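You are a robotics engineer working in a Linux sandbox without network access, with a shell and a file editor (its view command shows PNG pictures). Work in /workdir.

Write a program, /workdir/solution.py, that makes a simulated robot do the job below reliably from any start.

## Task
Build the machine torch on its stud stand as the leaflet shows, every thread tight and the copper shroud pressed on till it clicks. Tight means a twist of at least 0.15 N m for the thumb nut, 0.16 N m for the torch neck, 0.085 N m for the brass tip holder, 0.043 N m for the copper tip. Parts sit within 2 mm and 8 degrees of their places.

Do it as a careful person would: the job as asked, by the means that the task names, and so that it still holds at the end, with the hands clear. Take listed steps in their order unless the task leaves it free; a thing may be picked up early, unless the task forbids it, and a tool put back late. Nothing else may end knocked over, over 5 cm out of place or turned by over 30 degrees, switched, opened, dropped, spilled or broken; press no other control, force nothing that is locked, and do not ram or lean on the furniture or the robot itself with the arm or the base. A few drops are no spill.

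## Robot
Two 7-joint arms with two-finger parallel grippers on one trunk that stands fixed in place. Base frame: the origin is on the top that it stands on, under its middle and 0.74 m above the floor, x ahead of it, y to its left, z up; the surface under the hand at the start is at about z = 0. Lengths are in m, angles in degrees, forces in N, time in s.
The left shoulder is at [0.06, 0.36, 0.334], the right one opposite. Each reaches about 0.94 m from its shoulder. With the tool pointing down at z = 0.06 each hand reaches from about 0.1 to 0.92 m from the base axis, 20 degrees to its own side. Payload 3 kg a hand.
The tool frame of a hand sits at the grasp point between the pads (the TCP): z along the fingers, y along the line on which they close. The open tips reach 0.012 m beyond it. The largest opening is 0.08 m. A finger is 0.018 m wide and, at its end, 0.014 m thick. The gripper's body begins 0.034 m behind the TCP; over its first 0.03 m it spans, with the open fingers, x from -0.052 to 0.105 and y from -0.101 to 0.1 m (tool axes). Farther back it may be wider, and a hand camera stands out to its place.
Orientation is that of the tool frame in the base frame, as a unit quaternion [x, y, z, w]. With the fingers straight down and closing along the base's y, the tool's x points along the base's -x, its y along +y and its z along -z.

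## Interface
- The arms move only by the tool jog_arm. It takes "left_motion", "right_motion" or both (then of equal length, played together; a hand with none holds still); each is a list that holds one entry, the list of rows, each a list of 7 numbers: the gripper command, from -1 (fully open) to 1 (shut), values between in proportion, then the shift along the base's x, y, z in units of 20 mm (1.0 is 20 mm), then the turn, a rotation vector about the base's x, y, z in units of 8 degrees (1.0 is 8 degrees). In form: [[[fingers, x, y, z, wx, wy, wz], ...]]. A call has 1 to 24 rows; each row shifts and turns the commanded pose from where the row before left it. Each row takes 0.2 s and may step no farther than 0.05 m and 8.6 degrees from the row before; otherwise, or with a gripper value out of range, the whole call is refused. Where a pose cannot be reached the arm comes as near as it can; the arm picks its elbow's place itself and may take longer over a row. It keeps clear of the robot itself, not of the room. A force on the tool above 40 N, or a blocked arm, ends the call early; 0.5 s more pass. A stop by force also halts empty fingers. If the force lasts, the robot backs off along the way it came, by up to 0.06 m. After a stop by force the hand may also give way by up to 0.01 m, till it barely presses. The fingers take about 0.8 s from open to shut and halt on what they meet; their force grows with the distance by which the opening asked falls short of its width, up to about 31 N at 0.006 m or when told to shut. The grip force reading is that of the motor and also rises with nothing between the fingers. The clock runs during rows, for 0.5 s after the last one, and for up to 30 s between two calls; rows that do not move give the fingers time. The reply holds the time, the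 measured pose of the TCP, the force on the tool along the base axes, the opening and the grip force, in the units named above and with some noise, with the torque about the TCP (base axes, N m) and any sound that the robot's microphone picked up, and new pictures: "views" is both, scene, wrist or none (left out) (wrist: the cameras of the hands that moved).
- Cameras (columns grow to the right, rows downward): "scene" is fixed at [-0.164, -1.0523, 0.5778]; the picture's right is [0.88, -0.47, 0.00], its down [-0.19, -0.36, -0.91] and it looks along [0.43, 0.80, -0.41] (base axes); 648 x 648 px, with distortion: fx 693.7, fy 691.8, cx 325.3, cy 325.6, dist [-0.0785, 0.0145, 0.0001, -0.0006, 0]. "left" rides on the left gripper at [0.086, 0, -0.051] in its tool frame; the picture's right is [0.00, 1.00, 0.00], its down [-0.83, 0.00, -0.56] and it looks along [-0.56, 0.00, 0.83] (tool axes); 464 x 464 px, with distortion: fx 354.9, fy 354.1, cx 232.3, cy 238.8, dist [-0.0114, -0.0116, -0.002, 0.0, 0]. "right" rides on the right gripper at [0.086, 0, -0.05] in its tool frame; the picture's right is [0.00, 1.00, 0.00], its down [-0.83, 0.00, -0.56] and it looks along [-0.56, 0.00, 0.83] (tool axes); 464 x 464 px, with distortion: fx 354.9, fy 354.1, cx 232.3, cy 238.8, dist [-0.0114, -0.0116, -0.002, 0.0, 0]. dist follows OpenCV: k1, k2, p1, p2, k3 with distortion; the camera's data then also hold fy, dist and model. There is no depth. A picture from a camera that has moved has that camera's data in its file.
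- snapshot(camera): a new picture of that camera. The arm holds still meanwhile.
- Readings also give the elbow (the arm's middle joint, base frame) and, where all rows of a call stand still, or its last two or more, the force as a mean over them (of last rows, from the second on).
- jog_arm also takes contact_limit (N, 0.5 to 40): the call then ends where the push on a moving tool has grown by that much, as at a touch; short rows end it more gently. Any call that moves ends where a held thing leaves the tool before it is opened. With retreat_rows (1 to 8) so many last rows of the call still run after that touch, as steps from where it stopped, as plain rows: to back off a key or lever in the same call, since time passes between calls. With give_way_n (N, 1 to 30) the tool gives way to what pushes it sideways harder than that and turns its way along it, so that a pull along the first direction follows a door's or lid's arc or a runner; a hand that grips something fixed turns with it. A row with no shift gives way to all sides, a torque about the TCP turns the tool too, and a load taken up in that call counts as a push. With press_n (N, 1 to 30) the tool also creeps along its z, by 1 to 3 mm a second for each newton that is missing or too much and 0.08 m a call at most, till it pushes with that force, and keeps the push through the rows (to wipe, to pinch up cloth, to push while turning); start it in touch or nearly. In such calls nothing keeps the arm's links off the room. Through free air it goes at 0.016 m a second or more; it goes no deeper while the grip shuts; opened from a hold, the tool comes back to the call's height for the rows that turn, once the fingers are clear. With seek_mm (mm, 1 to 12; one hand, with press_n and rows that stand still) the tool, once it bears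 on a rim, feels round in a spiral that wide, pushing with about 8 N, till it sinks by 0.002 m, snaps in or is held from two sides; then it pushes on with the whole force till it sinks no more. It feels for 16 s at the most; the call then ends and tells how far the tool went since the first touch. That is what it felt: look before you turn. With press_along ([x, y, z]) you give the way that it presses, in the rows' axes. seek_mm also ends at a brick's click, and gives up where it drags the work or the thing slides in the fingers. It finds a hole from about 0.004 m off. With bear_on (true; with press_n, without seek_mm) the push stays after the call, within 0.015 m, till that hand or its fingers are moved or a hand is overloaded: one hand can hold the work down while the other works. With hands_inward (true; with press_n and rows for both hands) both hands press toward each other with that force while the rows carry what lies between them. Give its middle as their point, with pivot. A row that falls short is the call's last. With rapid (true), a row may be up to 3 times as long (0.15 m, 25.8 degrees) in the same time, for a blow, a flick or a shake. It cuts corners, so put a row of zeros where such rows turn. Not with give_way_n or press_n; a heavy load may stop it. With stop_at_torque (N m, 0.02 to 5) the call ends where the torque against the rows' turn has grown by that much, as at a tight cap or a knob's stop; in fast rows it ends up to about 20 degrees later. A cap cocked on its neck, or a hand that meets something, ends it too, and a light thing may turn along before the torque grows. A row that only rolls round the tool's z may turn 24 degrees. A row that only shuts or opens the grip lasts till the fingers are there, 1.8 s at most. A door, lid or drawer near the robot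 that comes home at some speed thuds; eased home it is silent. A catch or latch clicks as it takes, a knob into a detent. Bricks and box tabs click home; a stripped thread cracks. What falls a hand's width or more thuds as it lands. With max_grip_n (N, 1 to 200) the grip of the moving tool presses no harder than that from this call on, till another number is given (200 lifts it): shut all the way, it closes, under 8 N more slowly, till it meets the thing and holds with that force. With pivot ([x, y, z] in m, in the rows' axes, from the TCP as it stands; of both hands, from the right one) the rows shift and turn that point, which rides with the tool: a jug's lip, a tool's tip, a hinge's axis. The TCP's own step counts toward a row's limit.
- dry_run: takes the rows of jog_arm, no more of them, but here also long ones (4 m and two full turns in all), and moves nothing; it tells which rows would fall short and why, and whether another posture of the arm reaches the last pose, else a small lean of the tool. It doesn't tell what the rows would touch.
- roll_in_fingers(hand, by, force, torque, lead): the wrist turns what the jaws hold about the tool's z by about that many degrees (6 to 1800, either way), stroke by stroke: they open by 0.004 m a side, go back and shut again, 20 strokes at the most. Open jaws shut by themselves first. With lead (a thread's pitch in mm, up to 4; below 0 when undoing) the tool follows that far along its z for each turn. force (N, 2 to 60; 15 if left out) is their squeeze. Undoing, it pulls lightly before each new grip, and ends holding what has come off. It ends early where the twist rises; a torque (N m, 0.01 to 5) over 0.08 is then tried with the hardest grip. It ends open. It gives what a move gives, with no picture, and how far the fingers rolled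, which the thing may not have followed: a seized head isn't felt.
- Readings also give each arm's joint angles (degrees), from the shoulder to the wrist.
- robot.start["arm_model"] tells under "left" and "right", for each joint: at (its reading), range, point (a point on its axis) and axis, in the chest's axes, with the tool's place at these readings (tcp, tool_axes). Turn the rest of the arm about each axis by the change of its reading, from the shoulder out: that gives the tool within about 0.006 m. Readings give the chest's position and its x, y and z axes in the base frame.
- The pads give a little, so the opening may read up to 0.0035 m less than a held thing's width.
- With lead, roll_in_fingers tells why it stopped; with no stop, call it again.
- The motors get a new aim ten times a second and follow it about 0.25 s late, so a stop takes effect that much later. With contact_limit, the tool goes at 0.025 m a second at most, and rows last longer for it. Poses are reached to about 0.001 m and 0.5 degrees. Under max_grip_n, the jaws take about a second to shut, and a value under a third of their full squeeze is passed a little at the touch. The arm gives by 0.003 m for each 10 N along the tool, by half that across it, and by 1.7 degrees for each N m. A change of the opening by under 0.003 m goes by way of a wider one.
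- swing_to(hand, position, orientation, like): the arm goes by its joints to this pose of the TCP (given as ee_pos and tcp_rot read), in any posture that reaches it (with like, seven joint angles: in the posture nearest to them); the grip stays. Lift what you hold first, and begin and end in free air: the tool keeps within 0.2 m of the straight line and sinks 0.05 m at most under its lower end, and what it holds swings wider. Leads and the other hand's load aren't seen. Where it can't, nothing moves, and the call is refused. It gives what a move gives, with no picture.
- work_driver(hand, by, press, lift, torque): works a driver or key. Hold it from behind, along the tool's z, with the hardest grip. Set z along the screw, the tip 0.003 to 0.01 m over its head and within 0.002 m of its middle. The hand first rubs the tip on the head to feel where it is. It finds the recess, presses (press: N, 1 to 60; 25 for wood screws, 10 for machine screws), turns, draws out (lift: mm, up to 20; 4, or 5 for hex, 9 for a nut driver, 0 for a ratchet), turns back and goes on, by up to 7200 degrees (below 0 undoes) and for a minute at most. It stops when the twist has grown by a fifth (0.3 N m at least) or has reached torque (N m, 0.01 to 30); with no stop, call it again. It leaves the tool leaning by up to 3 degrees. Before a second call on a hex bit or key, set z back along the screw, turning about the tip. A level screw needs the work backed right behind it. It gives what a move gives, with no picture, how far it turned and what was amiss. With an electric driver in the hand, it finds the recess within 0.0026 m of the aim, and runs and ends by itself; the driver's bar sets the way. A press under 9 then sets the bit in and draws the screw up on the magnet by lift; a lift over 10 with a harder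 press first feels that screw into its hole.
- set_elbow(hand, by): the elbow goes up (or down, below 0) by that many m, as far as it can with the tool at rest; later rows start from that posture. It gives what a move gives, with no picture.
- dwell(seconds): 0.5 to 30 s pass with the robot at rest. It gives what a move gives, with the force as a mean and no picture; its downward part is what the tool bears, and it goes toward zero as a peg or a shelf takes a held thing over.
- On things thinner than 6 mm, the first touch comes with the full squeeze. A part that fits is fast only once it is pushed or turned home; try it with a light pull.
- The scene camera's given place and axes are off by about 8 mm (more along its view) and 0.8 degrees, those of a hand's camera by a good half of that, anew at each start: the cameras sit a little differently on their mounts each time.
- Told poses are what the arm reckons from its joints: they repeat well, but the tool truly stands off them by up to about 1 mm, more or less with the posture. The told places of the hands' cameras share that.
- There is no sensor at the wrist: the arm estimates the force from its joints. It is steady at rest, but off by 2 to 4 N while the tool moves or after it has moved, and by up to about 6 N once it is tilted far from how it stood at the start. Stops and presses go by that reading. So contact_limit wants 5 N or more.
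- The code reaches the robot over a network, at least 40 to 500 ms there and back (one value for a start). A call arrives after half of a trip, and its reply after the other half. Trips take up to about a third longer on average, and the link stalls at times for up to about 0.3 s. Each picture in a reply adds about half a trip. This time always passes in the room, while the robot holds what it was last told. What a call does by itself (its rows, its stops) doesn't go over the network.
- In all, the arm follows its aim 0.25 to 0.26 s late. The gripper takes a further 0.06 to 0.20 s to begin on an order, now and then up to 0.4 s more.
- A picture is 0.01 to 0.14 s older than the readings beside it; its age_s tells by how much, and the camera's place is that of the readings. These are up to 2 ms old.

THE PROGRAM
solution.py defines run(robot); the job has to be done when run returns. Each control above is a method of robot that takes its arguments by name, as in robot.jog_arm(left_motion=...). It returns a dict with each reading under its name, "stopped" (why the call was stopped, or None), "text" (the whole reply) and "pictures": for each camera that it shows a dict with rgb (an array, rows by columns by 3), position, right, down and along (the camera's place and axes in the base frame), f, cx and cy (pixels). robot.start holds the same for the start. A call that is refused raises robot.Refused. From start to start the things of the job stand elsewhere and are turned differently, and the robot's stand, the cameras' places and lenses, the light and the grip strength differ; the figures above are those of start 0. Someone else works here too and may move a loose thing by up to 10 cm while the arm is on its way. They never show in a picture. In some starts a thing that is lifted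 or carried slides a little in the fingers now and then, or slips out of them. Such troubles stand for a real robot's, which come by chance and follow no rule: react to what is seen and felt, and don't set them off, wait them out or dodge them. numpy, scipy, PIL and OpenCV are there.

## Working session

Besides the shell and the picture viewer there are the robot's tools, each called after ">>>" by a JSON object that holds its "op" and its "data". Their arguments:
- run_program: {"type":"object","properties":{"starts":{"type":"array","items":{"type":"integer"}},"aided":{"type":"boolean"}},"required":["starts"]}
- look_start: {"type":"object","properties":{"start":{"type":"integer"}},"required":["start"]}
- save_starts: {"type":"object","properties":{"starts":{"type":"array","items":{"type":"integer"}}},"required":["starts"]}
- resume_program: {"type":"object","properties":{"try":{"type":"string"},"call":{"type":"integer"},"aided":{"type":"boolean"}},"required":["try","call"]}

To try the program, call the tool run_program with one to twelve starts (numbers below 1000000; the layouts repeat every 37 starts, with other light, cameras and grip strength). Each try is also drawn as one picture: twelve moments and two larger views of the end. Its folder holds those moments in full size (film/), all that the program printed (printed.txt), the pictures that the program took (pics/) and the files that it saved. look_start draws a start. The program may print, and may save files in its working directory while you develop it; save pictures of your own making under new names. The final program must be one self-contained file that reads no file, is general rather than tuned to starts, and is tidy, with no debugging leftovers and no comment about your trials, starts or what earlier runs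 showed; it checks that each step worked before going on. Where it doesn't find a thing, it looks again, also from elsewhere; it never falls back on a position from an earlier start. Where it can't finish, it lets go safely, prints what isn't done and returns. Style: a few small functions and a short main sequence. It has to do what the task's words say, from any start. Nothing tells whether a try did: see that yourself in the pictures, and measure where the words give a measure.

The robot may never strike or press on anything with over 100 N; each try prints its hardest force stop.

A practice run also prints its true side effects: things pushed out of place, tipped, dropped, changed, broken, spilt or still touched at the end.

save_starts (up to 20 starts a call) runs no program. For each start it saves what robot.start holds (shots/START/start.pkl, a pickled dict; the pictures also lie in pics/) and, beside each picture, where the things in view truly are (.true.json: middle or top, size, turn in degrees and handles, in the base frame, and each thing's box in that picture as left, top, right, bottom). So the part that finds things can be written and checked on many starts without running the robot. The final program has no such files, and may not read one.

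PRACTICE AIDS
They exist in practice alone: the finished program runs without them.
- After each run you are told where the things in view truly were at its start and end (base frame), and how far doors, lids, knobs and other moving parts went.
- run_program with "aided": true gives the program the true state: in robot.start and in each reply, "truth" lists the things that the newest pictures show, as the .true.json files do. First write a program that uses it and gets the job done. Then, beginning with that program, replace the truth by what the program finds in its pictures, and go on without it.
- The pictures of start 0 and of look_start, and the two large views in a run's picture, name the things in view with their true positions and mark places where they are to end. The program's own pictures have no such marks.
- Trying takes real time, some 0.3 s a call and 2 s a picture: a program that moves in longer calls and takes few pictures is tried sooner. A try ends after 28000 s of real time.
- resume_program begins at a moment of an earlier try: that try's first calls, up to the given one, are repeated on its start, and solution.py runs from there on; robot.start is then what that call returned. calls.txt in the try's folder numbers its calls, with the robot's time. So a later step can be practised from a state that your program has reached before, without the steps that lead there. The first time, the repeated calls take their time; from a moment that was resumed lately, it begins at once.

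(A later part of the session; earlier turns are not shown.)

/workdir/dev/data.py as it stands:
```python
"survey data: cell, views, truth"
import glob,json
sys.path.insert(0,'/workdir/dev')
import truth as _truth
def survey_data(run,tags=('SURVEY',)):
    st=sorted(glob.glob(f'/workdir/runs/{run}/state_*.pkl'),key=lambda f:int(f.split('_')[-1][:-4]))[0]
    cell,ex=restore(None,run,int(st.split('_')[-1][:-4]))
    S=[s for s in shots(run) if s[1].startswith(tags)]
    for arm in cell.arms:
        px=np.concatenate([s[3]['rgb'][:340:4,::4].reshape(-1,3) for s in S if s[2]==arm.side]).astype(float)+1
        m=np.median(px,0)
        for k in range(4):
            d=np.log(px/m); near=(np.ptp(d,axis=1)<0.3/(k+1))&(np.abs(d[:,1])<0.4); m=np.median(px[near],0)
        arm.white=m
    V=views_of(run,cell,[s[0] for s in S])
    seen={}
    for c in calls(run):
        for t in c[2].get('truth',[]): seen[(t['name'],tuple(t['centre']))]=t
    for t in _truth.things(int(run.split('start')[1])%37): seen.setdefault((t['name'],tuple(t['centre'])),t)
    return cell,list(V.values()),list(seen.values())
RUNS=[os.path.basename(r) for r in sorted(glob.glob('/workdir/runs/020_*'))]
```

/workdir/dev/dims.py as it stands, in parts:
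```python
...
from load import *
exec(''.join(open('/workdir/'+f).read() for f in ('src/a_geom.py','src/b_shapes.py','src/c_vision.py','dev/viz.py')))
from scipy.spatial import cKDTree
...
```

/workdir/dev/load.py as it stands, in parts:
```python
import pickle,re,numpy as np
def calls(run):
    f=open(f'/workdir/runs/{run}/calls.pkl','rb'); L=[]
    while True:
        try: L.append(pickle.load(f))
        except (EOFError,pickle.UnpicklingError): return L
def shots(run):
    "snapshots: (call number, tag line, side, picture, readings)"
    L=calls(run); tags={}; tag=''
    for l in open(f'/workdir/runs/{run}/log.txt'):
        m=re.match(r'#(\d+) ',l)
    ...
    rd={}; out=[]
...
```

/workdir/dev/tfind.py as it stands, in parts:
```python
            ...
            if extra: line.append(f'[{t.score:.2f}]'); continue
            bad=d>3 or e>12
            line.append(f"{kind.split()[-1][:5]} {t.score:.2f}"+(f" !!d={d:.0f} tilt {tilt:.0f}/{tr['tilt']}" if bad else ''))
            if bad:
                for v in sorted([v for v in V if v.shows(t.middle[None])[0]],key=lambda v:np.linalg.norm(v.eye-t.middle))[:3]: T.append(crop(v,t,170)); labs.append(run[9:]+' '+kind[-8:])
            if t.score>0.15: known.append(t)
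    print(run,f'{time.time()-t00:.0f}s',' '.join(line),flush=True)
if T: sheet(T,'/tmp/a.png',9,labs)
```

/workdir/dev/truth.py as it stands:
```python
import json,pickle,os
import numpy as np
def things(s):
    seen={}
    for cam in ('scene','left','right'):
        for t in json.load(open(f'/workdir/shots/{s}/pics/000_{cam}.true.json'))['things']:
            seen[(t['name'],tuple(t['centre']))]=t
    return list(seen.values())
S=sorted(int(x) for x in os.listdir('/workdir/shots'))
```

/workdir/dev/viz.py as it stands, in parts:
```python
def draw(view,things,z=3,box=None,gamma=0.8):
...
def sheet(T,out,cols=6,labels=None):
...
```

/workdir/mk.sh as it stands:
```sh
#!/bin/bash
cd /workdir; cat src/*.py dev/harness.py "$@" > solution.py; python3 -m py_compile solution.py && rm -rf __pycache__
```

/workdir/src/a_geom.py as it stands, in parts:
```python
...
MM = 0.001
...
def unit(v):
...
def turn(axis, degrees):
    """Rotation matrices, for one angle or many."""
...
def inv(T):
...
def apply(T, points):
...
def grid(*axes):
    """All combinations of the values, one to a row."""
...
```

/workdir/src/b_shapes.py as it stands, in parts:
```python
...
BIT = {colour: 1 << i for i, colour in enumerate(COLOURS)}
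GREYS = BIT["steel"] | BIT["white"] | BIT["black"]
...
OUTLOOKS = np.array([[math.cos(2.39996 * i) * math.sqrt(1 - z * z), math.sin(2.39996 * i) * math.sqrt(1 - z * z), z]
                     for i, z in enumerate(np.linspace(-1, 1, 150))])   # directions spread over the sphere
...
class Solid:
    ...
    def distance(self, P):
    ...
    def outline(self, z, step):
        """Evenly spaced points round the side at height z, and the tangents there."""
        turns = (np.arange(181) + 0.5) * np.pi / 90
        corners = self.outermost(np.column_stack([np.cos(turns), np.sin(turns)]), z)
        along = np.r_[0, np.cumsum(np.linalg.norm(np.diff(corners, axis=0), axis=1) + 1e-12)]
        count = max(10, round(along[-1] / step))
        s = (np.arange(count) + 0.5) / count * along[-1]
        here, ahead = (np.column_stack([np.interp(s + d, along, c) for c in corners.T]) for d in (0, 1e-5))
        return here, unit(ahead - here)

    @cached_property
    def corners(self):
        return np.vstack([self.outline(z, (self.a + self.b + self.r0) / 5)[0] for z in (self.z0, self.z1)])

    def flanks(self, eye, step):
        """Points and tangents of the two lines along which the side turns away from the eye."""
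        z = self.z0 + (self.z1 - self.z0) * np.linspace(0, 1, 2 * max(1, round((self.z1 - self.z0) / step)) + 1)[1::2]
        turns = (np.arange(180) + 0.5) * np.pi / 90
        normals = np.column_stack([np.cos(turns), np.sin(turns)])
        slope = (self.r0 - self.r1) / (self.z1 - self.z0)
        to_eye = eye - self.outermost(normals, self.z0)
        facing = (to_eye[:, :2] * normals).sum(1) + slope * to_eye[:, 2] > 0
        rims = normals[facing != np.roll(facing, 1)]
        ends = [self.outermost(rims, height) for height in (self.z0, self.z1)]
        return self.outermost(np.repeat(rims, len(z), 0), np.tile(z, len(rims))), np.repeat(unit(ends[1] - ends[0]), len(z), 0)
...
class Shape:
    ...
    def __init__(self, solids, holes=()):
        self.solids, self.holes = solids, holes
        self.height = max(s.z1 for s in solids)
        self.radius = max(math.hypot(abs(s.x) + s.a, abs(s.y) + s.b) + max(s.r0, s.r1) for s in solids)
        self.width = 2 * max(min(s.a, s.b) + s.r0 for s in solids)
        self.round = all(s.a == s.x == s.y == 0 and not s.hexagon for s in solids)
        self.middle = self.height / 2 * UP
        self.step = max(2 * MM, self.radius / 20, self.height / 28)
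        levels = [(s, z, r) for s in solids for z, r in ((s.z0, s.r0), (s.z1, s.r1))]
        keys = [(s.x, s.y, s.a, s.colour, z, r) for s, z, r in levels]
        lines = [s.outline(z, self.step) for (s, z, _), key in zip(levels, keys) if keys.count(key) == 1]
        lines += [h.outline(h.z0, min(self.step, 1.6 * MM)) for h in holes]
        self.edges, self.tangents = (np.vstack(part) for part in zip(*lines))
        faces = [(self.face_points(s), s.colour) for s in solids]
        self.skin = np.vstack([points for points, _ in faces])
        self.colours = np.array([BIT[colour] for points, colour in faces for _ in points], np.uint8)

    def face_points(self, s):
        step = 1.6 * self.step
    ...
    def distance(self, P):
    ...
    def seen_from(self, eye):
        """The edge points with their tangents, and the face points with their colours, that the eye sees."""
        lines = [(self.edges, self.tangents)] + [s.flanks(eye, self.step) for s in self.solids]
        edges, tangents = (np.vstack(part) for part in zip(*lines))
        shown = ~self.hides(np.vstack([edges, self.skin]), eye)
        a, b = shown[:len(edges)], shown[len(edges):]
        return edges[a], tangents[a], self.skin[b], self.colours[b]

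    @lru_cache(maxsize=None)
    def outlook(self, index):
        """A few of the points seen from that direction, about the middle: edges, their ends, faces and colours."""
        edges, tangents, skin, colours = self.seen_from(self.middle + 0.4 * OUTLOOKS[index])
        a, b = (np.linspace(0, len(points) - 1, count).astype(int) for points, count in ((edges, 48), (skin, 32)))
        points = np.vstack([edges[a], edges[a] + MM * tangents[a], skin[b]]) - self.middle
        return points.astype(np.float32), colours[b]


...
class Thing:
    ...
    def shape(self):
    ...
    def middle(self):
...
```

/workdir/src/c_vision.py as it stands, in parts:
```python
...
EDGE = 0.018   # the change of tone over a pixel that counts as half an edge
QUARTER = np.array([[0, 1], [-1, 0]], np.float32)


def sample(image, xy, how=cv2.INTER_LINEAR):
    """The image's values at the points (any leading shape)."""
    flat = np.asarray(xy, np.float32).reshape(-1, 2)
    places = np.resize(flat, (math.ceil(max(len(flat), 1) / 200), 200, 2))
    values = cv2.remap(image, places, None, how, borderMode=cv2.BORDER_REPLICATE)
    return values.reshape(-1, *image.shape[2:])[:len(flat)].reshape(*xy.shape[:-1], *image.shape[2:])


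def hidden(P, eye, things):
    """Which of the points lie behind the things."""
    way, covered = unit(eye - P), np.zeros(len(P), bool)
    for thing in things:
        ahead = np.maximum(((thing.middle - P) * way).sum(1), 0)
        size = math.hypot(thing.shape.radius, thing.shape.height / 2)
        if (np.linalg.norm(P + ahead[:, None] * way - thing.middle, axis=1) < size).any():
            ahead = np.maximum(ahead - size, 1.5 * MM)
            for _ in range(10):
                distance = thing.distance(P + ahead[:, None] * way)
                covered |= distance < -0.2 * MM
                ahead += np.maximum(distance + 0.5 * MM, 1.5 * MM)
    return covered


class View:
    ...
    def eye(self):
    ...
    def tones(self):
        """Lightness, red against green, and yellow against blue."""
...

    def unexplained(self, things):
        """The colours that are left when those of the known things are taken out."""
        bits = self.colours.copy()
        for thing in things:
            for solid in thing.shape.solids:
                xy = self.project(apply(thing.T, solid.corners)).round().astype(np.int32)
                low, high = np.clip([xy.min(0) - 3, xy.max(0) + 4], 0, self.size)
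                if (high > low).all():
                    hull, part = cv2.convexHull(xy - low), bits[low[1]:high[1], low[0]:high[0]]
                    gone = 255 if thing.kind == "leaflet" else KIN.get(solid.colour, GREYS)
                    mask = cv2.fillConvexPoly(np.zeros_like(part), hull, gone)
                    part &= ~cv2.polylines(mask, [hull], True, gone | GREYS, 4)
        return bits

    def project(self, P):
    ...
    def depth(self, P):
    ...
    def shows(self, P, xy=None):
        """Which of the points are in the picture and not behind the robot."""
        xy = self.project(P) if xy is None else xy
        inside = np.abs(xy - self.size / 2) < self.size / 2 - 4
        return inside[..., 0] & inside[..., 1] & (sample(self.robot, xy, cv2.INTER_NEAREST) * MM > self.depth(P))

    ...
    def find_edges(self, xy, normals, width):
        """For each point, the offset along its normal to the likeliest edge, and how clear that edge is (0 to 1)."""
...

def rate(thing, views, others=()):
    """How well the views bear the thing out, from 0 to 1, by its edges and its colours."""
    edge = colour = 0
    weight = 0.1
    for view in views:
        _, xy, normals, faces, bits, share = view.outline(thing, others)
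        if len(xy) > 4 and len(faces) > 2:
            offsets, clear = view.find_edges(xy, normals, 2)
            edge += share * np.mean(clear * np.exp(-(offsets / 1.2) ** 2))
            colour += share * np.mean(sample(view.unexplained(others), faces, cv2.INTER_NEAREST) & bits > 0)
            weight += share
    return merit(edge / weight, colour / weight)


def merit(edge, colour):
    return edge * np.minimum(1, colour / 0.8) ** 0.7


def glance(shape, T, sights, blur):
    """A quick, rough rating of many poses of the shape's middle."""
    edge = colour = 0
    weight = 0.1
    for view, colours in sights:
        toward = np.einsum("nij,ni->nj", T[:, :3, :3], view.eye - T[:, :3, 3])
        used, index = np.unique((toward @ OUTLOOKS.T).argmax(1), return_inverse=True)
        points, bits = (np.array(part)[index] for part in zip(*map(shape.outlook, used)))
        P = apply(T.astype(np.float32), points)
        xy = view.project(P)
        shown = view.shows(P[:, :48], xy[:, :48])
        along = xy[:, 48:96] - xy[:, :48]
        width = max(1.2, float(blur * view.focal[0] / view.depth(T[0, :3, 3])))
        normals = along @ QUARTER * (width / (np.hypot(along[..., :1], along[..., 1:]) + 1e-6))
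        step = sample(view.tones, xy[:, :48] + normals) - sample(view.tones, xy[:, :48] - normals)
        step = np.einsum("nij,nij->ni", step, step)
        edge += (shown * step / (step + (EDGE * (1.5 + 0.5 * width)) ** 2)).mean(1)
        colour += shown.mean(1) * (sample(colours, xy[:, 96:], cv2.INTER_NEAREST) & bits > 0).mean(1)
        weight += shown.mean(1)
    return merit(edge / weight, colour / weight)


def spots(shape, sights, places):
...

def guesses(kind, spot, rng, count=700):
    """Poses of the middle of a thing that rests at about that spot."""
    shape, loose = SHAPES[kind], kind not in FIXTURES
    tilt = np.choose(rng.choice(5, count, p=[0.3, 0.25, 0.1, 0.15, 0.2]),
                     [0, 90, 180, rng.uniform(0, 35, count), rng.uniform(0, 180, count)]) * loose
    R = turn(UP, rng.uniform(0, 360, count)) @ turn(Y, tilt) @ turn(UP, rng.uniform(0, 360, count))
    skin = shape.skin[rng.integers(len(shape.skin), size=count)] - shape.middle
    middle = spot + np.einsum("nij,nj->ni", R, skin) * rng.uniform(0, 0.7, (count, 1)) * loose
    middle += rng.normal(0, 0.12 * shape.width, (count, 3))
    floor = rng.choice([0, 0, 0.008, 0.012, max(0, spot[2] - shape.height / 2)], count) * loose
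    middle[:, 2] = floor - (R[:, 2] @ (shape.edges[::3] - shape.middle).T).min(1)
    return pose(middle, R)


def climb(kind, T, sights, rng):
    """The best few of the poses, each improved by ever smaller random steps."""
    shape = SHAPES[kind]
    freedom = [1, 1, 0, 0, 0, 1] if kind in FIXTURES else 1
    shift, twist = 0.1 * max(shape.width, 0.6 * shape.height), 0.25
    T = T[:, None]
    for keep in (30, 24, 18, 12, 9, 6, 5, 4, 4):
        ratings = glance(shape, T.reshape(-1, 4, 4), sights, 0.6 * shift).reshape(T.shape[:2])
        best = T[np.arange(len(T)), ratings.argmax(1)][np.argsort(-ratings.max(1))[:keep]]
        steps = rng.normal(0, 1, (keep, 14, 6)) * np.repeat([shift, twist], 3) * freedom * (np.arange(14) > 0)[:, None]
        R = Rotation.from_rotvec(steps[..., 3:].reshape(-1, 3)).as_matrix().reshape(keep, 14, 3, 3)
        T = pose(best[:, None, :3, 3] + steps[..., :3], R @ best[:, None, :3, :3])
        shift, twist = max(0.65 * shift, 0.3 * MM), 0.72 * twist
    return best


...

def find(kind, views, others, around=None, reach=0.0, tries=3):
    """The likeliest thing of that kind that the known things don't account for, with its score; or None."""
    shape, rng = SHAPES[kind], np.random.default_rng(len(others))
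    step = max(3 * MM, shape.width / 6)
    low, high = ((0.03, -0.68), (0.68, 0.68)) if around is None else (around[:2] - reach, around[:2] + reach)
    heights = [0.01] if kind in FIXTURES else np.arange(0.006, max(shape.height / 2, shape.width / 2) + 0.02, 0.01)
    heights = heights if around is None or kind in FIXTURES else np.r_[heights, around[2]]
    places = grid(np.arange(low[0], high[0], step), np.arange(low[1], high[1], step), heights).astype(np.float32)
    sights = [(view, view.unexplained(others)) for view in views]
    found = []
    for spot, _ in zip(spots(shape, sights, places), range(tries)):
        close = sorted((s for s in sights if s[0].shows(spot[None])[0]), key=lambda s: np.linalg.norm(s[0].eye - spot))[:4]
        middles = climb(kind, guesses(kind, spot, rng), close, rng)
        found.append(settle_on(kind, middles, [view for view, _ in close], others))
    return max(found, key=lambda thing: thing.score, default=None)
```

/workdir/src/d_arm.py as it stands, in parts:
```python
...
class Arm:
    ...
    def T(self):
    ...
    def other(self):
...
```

View /tmp/a.png

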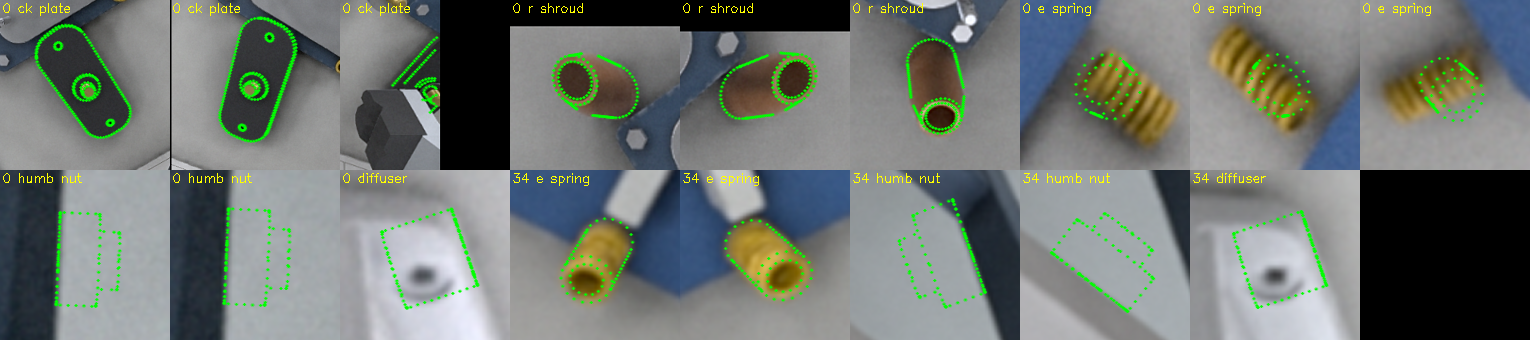

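```bash
cd /workdir && cat > dev/cover.py <<'EOF'
exec(open('/workdir/dev/off.py').read()); exec(open('/workdir/dev/data.py').read())
run=sys.argv[1]
cell,V,TR=survey_data(run)
xs=np.arange(-0.05,0.72,0.0012); ys=np.arange(0.75,-0.75,-0.0012)
P=grid(xs[::-1],ys,[0.006]).astype(np.float32)
acc=np.zeros((len(P),3)); cnt=np.zeros(len(P))
for v in V:
    xy=v.project(P); s=v.shows(P,xy); acc+=s[:,None]*sample(v.rgb,xy)/v.arm.white; cnt+=s
im=(np.clip(acc/np.maximum(cnt,1)[:,None]*0.55,0,1)**0.8*255).reshape(len(xs),len(ys),3)[:,:,::-1].astype('uint8').copy()
c=cnt.reshape(len(xs),len(ys))
im[c==1]=im[c==1]*[0.6,0.6,1]; im[c==2]=im[c==2]*[0.75,1,1]
import truth
for s in truth.S:
    for t in truth.things(s):
        if 'board' in t['name'] or 'leaflet' in t['name']: continue
        cv2.circle(im,(int((0.75-t['centre'][1])/0.0012),int((0.72-t['centre'][0])/0.0012)),2,(0,255,0),-1)
cv2.imwrite('/tmp/a.png',im)
for v in V: print(v.arm.side,v.eye.round(2),v.T[:3,2].round(2))
EOF
OMP_NUM_THREADS=1 python3 dev/cover.py 020_start0
```

```text
left [0.29 0.14 0.28] [ 0.35 -0.2  -0.92]
left [0.3  0.19 0.28] [ 0.35  0.2  -0.92]
left [0.29 0.48 0.28] [ 0.35 -0.2  -0.92]
left [0.3  0.53 0.28] [ 0.35  0.2  -0.92]
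left [0.29 0.72 0.26] [-0.36 -0.43 -0.83]
left [0.35 0.16 0.29] [-0.49  0.28 -0.83]
left [0.28 0.16 0.28] [-0.31 -0.26 -0.92]
right [ 0.3  -0.14  0.29] [ 0.35  0.2  -0.92]
right [ 0.3  -0.19  0.29] [ 0.35 -0.2  -0.92]
right [ 0.3  -0.48  0.29] [ 0.35  0.2  -0.92]
right [ 0.3  -0.53  0.29] [ 0.35 -0.2  -0.92]
right [ 0.3  -0.71  0.26] [-0.36  0.42 -0.83]
right [ 0.35 -0.15  0.3 ] [-0.48 -0.28 -0.83]
right [ 0.28 -0.15  0.29] [-0.31  0.25 -0.92]
```

View /tmp/a.png

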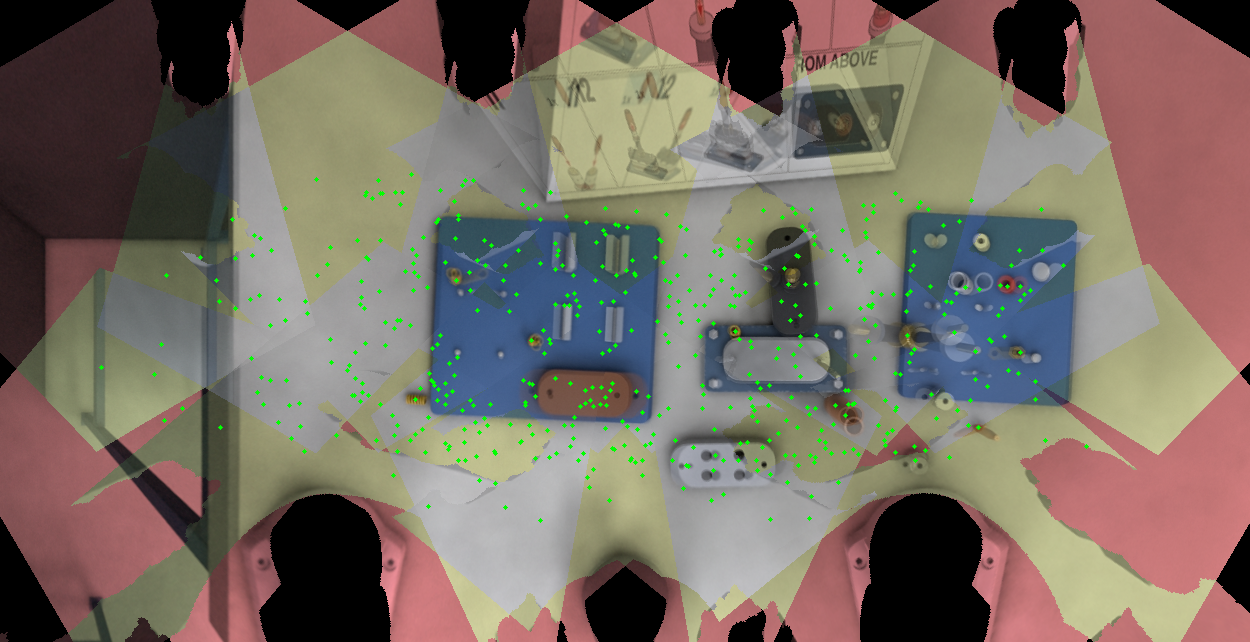

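```bash
cd /workdir && cat > dev/crops.py <<'EOF'
exec(open('/workdir/dev/off.py').read()); exec(open('/workdir/dev/data.py').read())
T=[];labs=[]
for run in RUNS:
    cell,V,TR=survey_data(run)
    for t in TR:
        if t['name'] in sys.argv[1].split(','):
            c=np.array(t['centre']); vs=sorted([v for v in V if v.shows(c[None])[0]],key=lambda v:np.linalg.norm(v.eye-c))
            for v in (vs*2)[:2]:
                p=v.project(c).astype(int); T.append(cv2.resize(draw(v,[],2.5,(p[0]-26,p[1]-26,p[0]+26,p[1]+26)),(128,128))); labs.append(f"{run[9:]} t{t['tilt']} n{len(vs)}")
sheet(T,'/tmp/a.png',12,labs)
EOF
OMP_NUM_THREADS=1 python3 dev/crops.py "thumb nut,gas diffuser"
```

```text
(no output)
```

View /tmp/a.png

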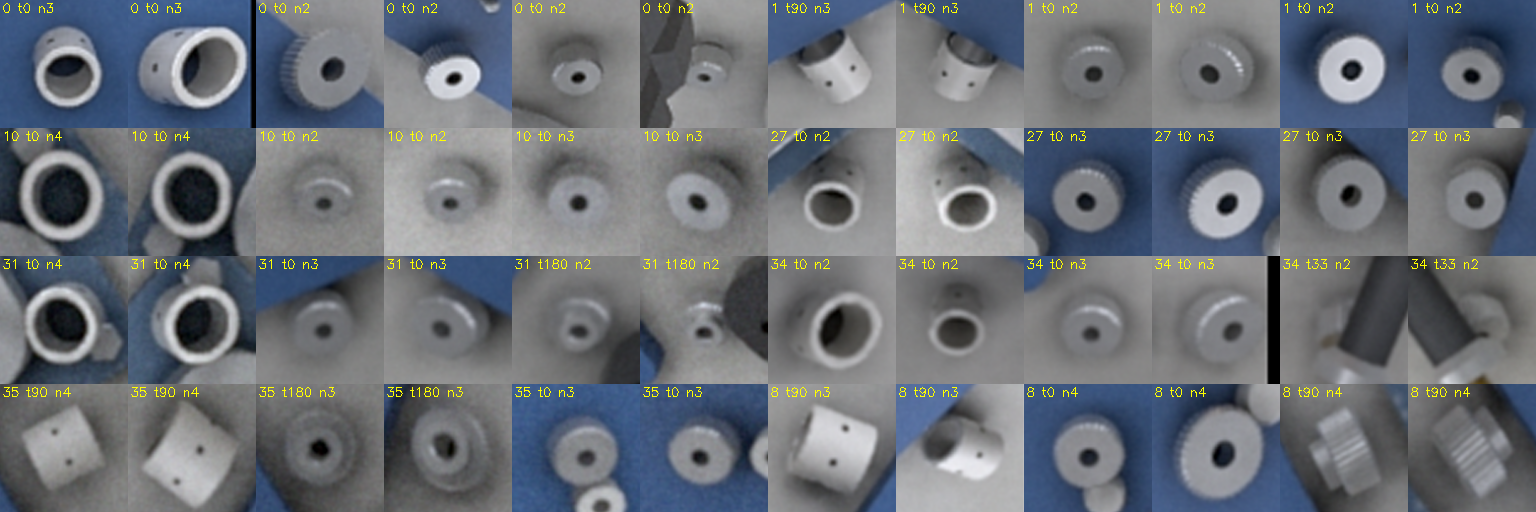

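```bash
cd /workdir && python3 - <<'EOF'
import sys; sys.path.insert(0,'dev')
import truth,numpy as np
rows=[]
for s in truth.S:
    if s>36: continue
    for t in truth.things(s):
        if 'board' in t['name'] or 'leaflet' in t['name']: continue
        z=t.get('foot_top_z')
        if z and z[0]>0.0135: print(s,t['name'],t['centre'],t['tilt'],z)
print(truth.things(0)[0])
print(truth.S)
EOF
```

```text
0 insulating plate [0.251, 0.047, 0.023] 0 [0.019, 0.027]
1 insulating plate [0.26, 0.315, 0.023] 0 [0.019, 0.027]
2 insulating plate [0.237, 0.12, 0.023] 0 [0.019, 0.027]
3 insulating plate [0.26, 0.215, 0.023] 0 [0.019, 0.027]
4 insulating plate [0.26, 0.065, 0.023] 0 [0.019, 0.027]
5 insulating plate [0.26, 0.215, 0.023] 0 [0.019, 0.027]
6 insulating plate [0.266, 0.084, 0.023] 0 [0.019, 0.027]
7 insulating plate [0.26, 0.215, 0.023] 0 [0.019, 0.027]
8 insulating plate [0.26, 0.115, 0.023] 0 [0.019, 0.027]
9 insulating plate [0.176, 0.082, 0.023] 0 [0.019, 0.027]
10 insulating plate [0.233, 0.12, 0.023] 0 [0.019, 0.027]
11 insulating plate [0.26, 0.015, 0.023] 0 [0.019, 0.027]
12 insulating plate [0.209, 0.273, 0.023] 0 [0.019, 0.027]
13 insulating plate [0.24, 0.186, 0.023] 0 [0.019, 0.027]
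14 insulating plate [0.26, 0.215, 0.023] 0 [0.019, 0.027]
15 spring housing [0.239, 0.041, 0.027] 0 [0.019, 0.035]
16 insulating plate [0.235, 0.162, 0.023] 0 [0.019, 0.027]
17 insulating plate [0.246, 0.308, 0.023] 0 [0.019, 0.027]
18 insulating plate [0.26, 0.315, 0.023] 0 [0.019, 0.027]
19 insulating plate [0.26, 0.115, 0.023] 0 [0.019, 0.027]
20 insulating plate [0.222, 0.279, 0.023] 0 [0.019, 0.027]
21 insulating plate [0.261, 0.23, 0.023] 0 [0.019, 0.027]
22 insulating plate [0.245, 0.214, 0.023] 0 [0.019, 0.027]
23 insulating plate [0.263, 0.406, 0.023] 0 [0.019, 0.027]
23 spring housing [0.358, 0.487, 0.028] 1 [0.019, 0.036]
24 insulating plate [0.26, 0.215, 0.023] 0 [0.019, 0.027]
25 insulating plate [0.21, 0.115, 0.023] 0 [0.019, 0.027]
26 insulating plate [0.255, 0.039, 0.023] 0 [0.019, 0.027]
27 insulating plate [0.21, 0.165, 0.023] 0 [0.019, 0.027]
29 insulating plate [0.254, 0.245, 0.023] 0 [0.019, 0.027]
30 insulating plate [0.258, 0.229, 0.023] 0 [0.019, 0.027]
31 insulating plate [0.27, 0.205, 0.023] 0 [0.019, 0.027]
32 insulating plate [0.26, 0.115, 0.023] 0 [0.019, 0.027]
33 insulating plate [0.26, 0.215, 0.023] 0 [0.019, 0.027]
34 insulating plate [0.263, 0.232, 0.023] 0 [0.019, 0.027]
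35 insulating plate [0.259, 0.111, 0.023] 0 [0.019, 0.027]
36 insulating plate [0.25, 0.207, 0.023] 0 [0.019, 0.027]
{'name': 'insulating plate', 'centre': [0.251, 0.047, 0.023], 'size': [0.122, 0.05, 0.008], 'yaw': -93.0, 'tilt': 0, 'foot_top_z': [0.019, 0.027]}
[0, 1, 2, 3, 4, 5, 6, 7, 8, 9, 10, 11, 12, 13, 14, 15, 16, 17, 18, 19, 20, 21, 22, 23, 24, 25, 26, 27, 29, 30, 31, 32, 33, 34, 35, 36, 37, 38, 39, 74, 75]
```

```bash
cd /workdir && python3 - <<'EOF'
import re
p='src/b_shapes.py'; s=open(p).read()
s=s.replace('''        self.colours = np.array([BIT[colour] for points, colour in faces for _ in points], np.uint8)
''','''        self.colours = np.array([BIT[colour] for points, colour in faces for _ in points], np.uint8)
        self.hues = int(np.bitwise_or.reduce(self.colours)) & ~GREYS
''')
s=s.replace('''    @lru_cache(maxsize=None)
    def outlook(self, index):
        """A few of the points seen from that direction, about the middle: edges, their ends, faces and colours."""
        edges, tangents, skin, colours = self.seen_from(self.middle + 0.4 * OUTLOOKS[index])
        a, b = (np.linspace(0, len(points) - 1, count).astype(int) for points, count in ((edges, 48), (skin, 32)))
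        points = np.vstack([edges[a], edges[a] + MM * tangents[a], skin[b]]) - self.middle
        return points.astype(np.float32), colours[b]
''','''    def halo(self, eye):
        """Points just outside the outline that the eye sees."""
        outward = turn(eye - self.middle, np.arange(16) * 22.5) @ unit(np.cross(eye - self.middle, [0.3, 0.5, 0.8]))
        return self.edges[(outward @ self.edges.T).argmax(1)] + 3 * MM * outward

    @lru_cache(maxsize=None)
    def outlook(self, index):
        """A few points seen from that direction, about the middle (edges, their ends, faces, halo), and colours."""
        eye = self.middle + 0.4 * OUTLOOKS[index]
        edges, tangents, skin, colours = self.seen_from(eye)
        a, b = (np.linspace(0, len(points) - 1, count).astype(int) for points, count in ((edges, 48), (skin, 32)))
        points = np.vstack([edges[a], edges[a] + MM * tangents[a], skin[b], self.halo(eye)]) - self.middle
        return points.astype(np.float32), colours[b]

    def depth_below(self, R):
        """How far it reaches below its middle, when turned by each R."""
        return -(R[..., 2, :] @ (self.edges - self.middle).T).min(-1)
''')
open(p,'w').write(s)
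p='src/c_vision.py'; s=open(p).read()
s=s.replace('''    def unexplained(self, things):''','''    @cached_property
    def detail(self):
        """From 0 to 1, how much the lightness changes in every direction near each pixel."""
        least = cv2.cornerMinEigenVal(self.tones[..., 0], 9, 3)
        return least / (least + np.float32(DETAIL))

    def unexplained(self, things):''')
s=s.replace("QUARTER =","DETAIL = 1.5e-4\nQUARTER =",1)
i=s.index('def rate(')
s=s[:i]+'''def rate(thing, views, others=()):
    """How well the views bear the thing out, from 0 to 1, by its edges and its colours."""
    sums, weight = np.zeros(3), 0.1
    for view in views:
        _, xy, normals, faces, bits, share = view.outline(thing, others)
        if len(xy) > 4 and len(faces) > 2:
            offsets, clear = view.find_edges(xy, normals, 2)
            halo = view.project(apply(thing.T, thing.shape.halo(apply(inv(thing.T), view.eye))))
            sums += share * np.array([np.mean(clear * np.exp(-(offsets / 1.2) ** 2)),
                                      np.mean(pixels(view.colours, faces) & bits > 0),
                                      np.mean(pixels(view.unexplained(others), halo) & thing.shape.hues > 0)])
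            weight += share
    inside = apply(thing.T, thing.shape.skin)
    clash = max([np.mean(other.distance(inside, 0.01) < -1.5 * MM) for other in others] + [np.mean(inside[:, 2] < -3 * MM)])
    return merit(*sums / weight) * max(0, 1 - 4 * clash)


def merit(edge, colour, spill):
    return edge * np.minimum(1, colour / 0.8) ** 0.7 * (1 - spill) ** 1.5


def glance(shape, T, sights, blur):
    """A quick, rough rating of many poses of the shape's middle."""
    sums, weight = 0, 0.1
    for view, colours in sights:
        toward = np.einsum("nij,ni->nj", T[:, :3, :3], view.eye - T[:, :3, 3])
        used, index = np.unique((toward @ OUTLOOKS.T).argmax(1), return_inverse=True)
        points, bits = (np.array(part)[index] for part in zip(*map(shape.outlook, used)))
        P = apply(T.astype(np.float32), points)
        xy = view.project(P)
        share = view.shows(P[:, :48:4], xy[:, :48:4]).mean(1)
        along = xy[:, 48:96] - xy[:, :48]
        width = max(1.2, float(blur * view.focal[0] / view.depth(T[0, :3, 3])))
        normals = along @ QUARTER * (width / (np.hypot(along[..., :1], along[..., 1:]) + 1e-6))
        step = sample(view.tones, xy[:, :48] + normals) - sample(view.tones, xy[:, :48] - normals)
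        step = np.einsum("nij,nij->ni", step, step)
        seen = pixels(colours, xy[:, 96:])
        sums = sums + share * np.array([(step / (step + (EDGE * (1.5 + 0.5 * width)) ** 2)).mean(1),
                                        (seen[:, :32] & bits > 0).mean(1), (seen[:, 32:] & shape.hues > 0).mean(1)])
        weight = weight + share
    return merit(*sums / weight)


def spots(shape, sights, places):
    """Of the places, those where two or more views show most of the shape's colours, the best first."""
    bits = np.bitwise_or.reduce(shape.colours[shape.colours != BIT["white"]])
    small_and_grey = not shape.hues and shape.round
    total, count = np.zeros((2, len(places)))
    for view, colours in sights:
        xy = view.project(places)
        shown = view.shows(places, xy)
        if shown.any():
            mask = (colours & GREYS > 0) * view.detail if small_and_grey else (colours & bits > 0).astype(np.float32)
            size = 1 + round(0.8 * shape.width * view.focal[0] / np.median(view.depth(places[shown])))
            total[shown] += np.sqrt(sample(cv2.blur(mask, (size, size)), xy[shown]).clip(0))
            count += shown
    evidence = (total / (count + 0.2)) ** 2 * (count > 1)
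    least = max(0.04, 0.25 * evidence.max())
    while evidence.max() > least:
        spot = places[evidence.argmax()]
        evidence[np.linalg.norm((places - spot) * [1, 1, 0.4], axis=1) < max(shape.radius, 0.6 * shape.height)] = 0
        yield spot


'''+s[s.index('def guesses('):]
s=s.replace('''def hidden(''','''def pixels(image, xy):
    return sample(image, xy, cv2.INTER_NEAREST)


def hidden(''',1)
s=s.replace("(sample(self.robot, xy, cv2.INTER_NEAREST) * MM","(pixels(self.robot, xy) * MM")
s=s.replace("    middle[:, 2] = floor - (R[:, 2] @ (shape.edges[::3] - shape.middle).T).min(1)\n","    middle[:, 2] = floor + shape.depth_below(R)\n")
s=s.replace('''R @ best[:, None, :3, :3])
''','''R @ best[:, None, :3, :3])
        T[..., 2, 3] = np.maximum(T[..., 2, 3], shape.depth_below(T[..., :3, :3]) - 1.5 * MM)
''')
s=s.replace('''    low, high = ((0.03, -0.68), (0.68, 0.68)) if around''','''    low, high = ((0.06, -0.68), (0.62, 0.68)) if around''')
s=s.replace('''    sights = [(view, view.unexplained(others)) for view in views]
''','''    for foot in (arm.foot for arm in views[0].arm.cell.arms):
        places = places[np.hypot(*(places - foot)[:, :2].T) > 0.095]
    sights = [(view, view.unexplained(others)) for view in views]
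''')
s=s.replace("reach=0.0, tries=3","reach=0.0, tries=4")
open(p,'w').write(s)
EOF
./mk.sh && (OMP_NUM_THREADS=1 python3 dev/tfind.py 0,34,1,8 > /tmp/o1; cp /tmp/a.png /tmp/b.png) & cd /workdir; sleep 2;  sed 's#/tmp/a.png#/tmp/c.png#' dev/tfind.py > /tmp/tf2.py; OMP_NUM_THREADS=1 python3 /tmp/tf2.py 10,27,31,35; wait; cat /tmp/o1
```

```text
020_start10 26s board 0.15 !!d=472 tilt 0/0 board 0.16 !!d=10 tilt 0/0 stand 0.57 plate 0.61 plate 0.60 housi 0.73 shrou 0.48 neck 0.17 !!d=48 tilt 10/91 ring 0.71 sprin 0.64 sprin 0.70 sprin 0.63 sprin 0.60 [0.41] tip 0.65  holde 0.57 [0.24] nut 0.35 !!d=197 tilt 93/0 nut 0.33 [0.32] diffu 0.36 !!d=328 tilt 84/0 [0.34]
020_start27 25s board 0.10 !!d=59 tilt 0/0 board 0.11 !!d=10 tilt 0/0 stand 0.51 plate 0.69 plate 0.42 !!d=8 tilt 36/34 housi 0.70 shrou 0.61 neck 0.63 ring 0.72 sprin 0.67 !!d=5 tilt 8/0 sprin 0.54 sprin 0.39 sprin 0.31 [0.24] tip 0.54  holde 0.52 [0.00] nut 0.63 nut 0.33 !!d=6 tilt 5/0 [0.25] diffu 0.65 [0.29]
020_start31 23s board 0.11 !!d=197 tilt 0/0 board 0.10 !!d=505 tilt 0/0 stand 0.54 plate 0.63 plate 0.63 housi 0.79 !!d=689 tilt 90/0 shrou 0.51 neck 0.18 !!d=48 tilt 23/91 ring 0.61 sprin 0.73 sprin 0.63 sprin 0.52 !!d=3 tilt 21/0 sprin 0.52 [0.41] tip 0.66  holde 0.73 [0.14] nut 0.45 nut 0.38 !!d=297 tilt 71/180 [0.31] diffu 0.47 !!d=118 tilt 78/0 [0.44]
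020_start35 24s board 0.13 !!d=457 tilt 0/0 board 0.15 !!d=13 tilt 0/0 stand 0.60 plate 0.56 plate 0.61 housi 0.79 shrou 0.50 neck 0.46 ring 0.65 sprin 0.73 sprin 0.61 sprin 0.63 !!d=4 tilt 171/0 sprin 0.59 [0.24] tip 0.67  holde 0.39 !!d=3 tilt 13/0  nut 0.67 nut 0.25 !!d=7 tilt 21/180 [0.05] diffu 0.63 [0.25]
020_start0 24s board 0.08 !!d=531 tilt 0/0 board 0.31 stand 0.48 plate 0.55 plate 0.52 housi 0.75 shrou 0.41 !!d=5 tilt 0/0 neck 0.59 ring 0.65 sprin 0.59 sprin 0.61 sprin 0.56 sprin 0.47 !!d=6 tilt 51/90 [0.30] tip 0.73  holde 0.51 [0.21] nut 0.46 !!d=134 tilt 7/0 nut 0.38 [0.53] diffu 0.49 !!d=172 tilt 129/0 [0.34]
020_start1 21s board 0.09 !!d=166 tilt 0/0 board 0.09 !!d=5 tilt 0/0 stand 0.48 plate 0.56 plate 0.67 housi 0.78 !!d=885 tilt 90/8 shrou 0.17 !!d=465 tilt 109/0 neck 0.63 ring 0.86 sprin 0.75 sprin 0.55 sprin 0.50 !!d=3 tilt 13/0 sprin 0.39 [0.27] tip 0.61 [0.24] holde 0.46  nut 0.56 !!d=11 tilt 17/0 nut 0.42 !!d=449 tilt 70/0 [0.28] diffu 0.56 [0.41]
020_start34 25s board 0.06 !!d=58 tilt 0/0 board 0.08 !!d=482 tilt 0/0 stand 0.38 plate 0.57 plate 0.67 housi 0.64 shrou 0.55 neck 0.20 !!d=7 tilt 104/71 ring 0.65 sprin 0.64 !!d=4 tilt 5/0 sprin 0.61 sprin 0.51 sprin 0.47 [0.35] tip 0.63 [0.16] holde 0.56 [0.52] nut 0.31 nut 0.26 !!d=118 tilt 11/0 [0.04] diffu 0.63 !!d=3 tilt 178/0 [0.28]
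020_start8 23s board 0.07 !!d=515 tilt 0/0 board 0.09 !!d=18 tilt 0/0 stand 0.55 plate 0.55 plate 0.57 !!d=5 tilt 1/0 housi 0.63 shrou 0.59 !!d=6 tilt 0/0 neck 0.59 ring 0.67 sprin 0.56 sprin 0.56 sprin 0.48 sprin 0.43 !!d=3 tilt 9/0 [0.41] tip 0.60  holde 0.79  nut 0.56 nut 0.47 !!d=4 tilt 95/90 [0.27] diffu 0.56 [0.25]
```

```bash
cd /workdir && python3 - <<'EOF'
p='src/c_vision.py'; s=open(p).read()
s=s.replace('''def sample(image, xy, how=cv2.INTER_LINEAR):''','''def sample(image, xy, how=cv2.INTER_LINEAR, border=cv2.BORDER_REPLICATE):''').replace("borderMode=cv2.BORDER_REPLICATE","borderMode=border")
s=s.replace("    return sample(image, xy, cv2.INTER_NEAREST)\n","    return sample(image, xy, cv2.INTER_NEAREST, cv2.BORDER_CONSTANT)\n")
s=s.replace('''        share = view.shows(P[:, :48:4], xy[:, :48:4]).mean(1)
''','''        shown = view.shows(P[:, :48], xy[:, :48])
''')
s=s.replace('''        sums = sums + share * np.array([(step / (step + (EDGE * (1.5 + 0.5 * width)) ** 2)).mean(1),
                                        (seen[:, :32] & bits > 0).mean(1), (seen[:, 32:] & shape.hues > 0).mean(1)])
        weight = weight + share
    return merit(*sums / weight)
''','''        sums = sums + np.array([(shown * step / (step + (EDGE * (1.5 + 0.5 * width)) ** 2)).mean(1),
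                                (seen[:, :32] & bits > 0).mean(1), (seen[:, 32:] & shape.hues > 0).mean(1)])
        weight = weight + shown.mean(1)
    return merit(*np.minimum(1, sums / np.maximum(weight, min(len(sights), 1.6))))
''').replace("    sums, weight = 0, 0.1\n","    sums = weight = 0\n")
s=s.replace("    sums, weight = np.zeros(3), 0.1\n","    sums, weight = np.zeros(3), 0\n")
s=s.replace("    return merit(*sums / weight) * max(0, 1 - 4 * clash)","    return merit(*sums / max(weight, 0.01)) * min(1, weight / min(0.6 * len(views), 1.4)) * max(0, 1 - 4 * clash)")
open(p,'w').write(s)
EOF
cat > dev/tf.sh <<'EOF'
#!/bin/bash
cd /workdir; ./mk.sh; export OMP_NUM_THREADS=1 OPENCV_NUM_THREADS=1
rm -f /tmp/p1.png /tmp/p2.png
OUT=/tmp/p1.png python3 dev/${3:-tfind.py} $1 > /tmp/o1 2>&1 & OUT=/tmp/p2.png python3 dev/${3:-tfind.py} $2 > /tmp/o2 2>&1; wait; cat /tmp/o1 /tmp/o2
python3 -c "
import cv2,numpy as np
I=[i for i in (cv2.imread(f'/tmp/p{k}.png') for k in (1,2)) if i is not None]
if I:
    w=max(i.shape[1] for i in I); cv2.imwrite('/tmp/a.png',np.vstack([np.pad(i,((0,0),(0,w-i.shape[1]),(0,0))) for i in I]))
" 2>/dev/null
EOF
chmod +x dev/tf.sh; sed -i "s#sheet(T,'/tmp/a.png',9,labs)#sheet(T,os.environ.get('OUT','/tmp/a.png'),12,labs)#; s/\[:3\]: T.append(crop(v,t,170))/[:2]: T.append(crop(v,t,128))/; s/bad=d>3 or e>12/bad=d>8 or e>22/" dev/tfind.py; dev/tf.sh 0,34,1,8 10,27,31,35
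```

```text
020_start0 24s board 0.42 board 0.58 stand 0.62 plate 0.67 plate 0.54 housi 0.81 shrou 0.38 neck 0.62 ring 0.69 sprin 0.60 sprin 0.62 sprin 0.59 sprin 0.51 !!d=8 tilt 50/90 [0.29] tip 0.77  holde 0.62 [0.20] nut 0.44 !!d=134 tilt 13/0 nut 0.42 [0.59] diffu 0.35 !!d=136 tilt 85/0 [0.51]
020_start1 24s board 0.11 !!d=164 tilt 0/0 board 0.54 stand 0.72 plate 0.75 plate 0.74 housi 0.91 shrou 0.21 !!d=465 tilt 109/0 neck 0.73 ring 0.90 sprin 0.78 sprin 0.62 sprin 0.59 sprin 0.46 [0.31] tip 0.79 [0.20] holde 0.54  nut 0.40 nut 0.39 [0.15] diffu 0.66 [0.37]
020_start34 26s board 0.51 board 0.44 stand 0.64 plate 0.72 plate 0.70 housi 0.69 !!d=2 tilt 178/0 shrou 0.60 neck 0.16 !!d=22 tilt 128/71 ring 0.68 sprin 0.69 sprin 0.65 sprin 0.52 sprin 0.49 [0.52] tip 0.64 [0.24] holde 0.66 [0.54] nut 0.32 !!d=5 tilt 28/0 nut 0.20 !!d=21 tilt 34/33 [0.08] diffu 0.69 [0.26]
020_start8 24s board 0.40 board 0.52 stand 0.57 plate 0.67 plate 0.59 housi 0.63 shrou 0.60 neck 0.63 ring 0.70 sprin 0.60 sprin 0.58 sprin 0.50 sprin 0.48 [0.45] tip 0.68  holde 0.83  nut 0.59 nut 0.57 [0.22] diffu 0.57 [0.43]
020_start10 25s board 0.30 board 0.54 stand 0.62 plate 0.71 plate 0.61 housi 0.81 shrou 0.70 neck 0.27 !!d=15 tilt 64/91 ring 0.75 sprin 0.66 sprin 0.74 sprin 0.69 sprin 0.67 [0.44] tip 0.69  holde 0.61 [0.32] nut 0.36 nut 0.34 [0.45] diffu 0.71 [0.49]
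020_start27 26s board 0.22 board 0.64 stand 0.61 plate 0.75 plate 0.47 housi 0.70 shrou 0.71 neck 0.69 ring 0.74 sprin 0.70 sprin 0.56 sprin 0.45 sprin 0.36 [0.19] tip 0.54  holde 0.44 [0.00] nut 0.66 nut 0.34 [0.19] diffu 0.69 [0.59]
020_start31 23s board 0.54 board 0.11 !!d=16 tilt 0/0 stand 0.68 plate 0.81 plate 0.66 housi 0.66 !!d=0 tilt 179/0 shrou 0.60 neck 0.60 ring 0.67 sprin 0.78 sprin 0.70 sprin 0.57 sprin 0.56 [0.43] tip 0.69  holde 0.75  nut 0.54 !!d=209 tilt 11/180 nut 0.47 [0.32] diffu 0.41 !!d=198 tilt 128/0 [0.27]
020_start35 27s board 0.17 !!d=108 tilt 0/0 board 0.56 stand 0.32 plate 0.75 plate 0.39 housi 0.83 shrou 0.57 neck 0.49 ring 0.70 sprin 0.80 sprin 0.62 sprin 0.73 sprin 0.26 !!d=3 tilt 56/0 [0.24] tip 0.70  holde 0.47 [0.09] nut 0.72 nut 0.36 !!d=1 tilt 58/180 [0.04] diffu 0.60 [0.44]
```

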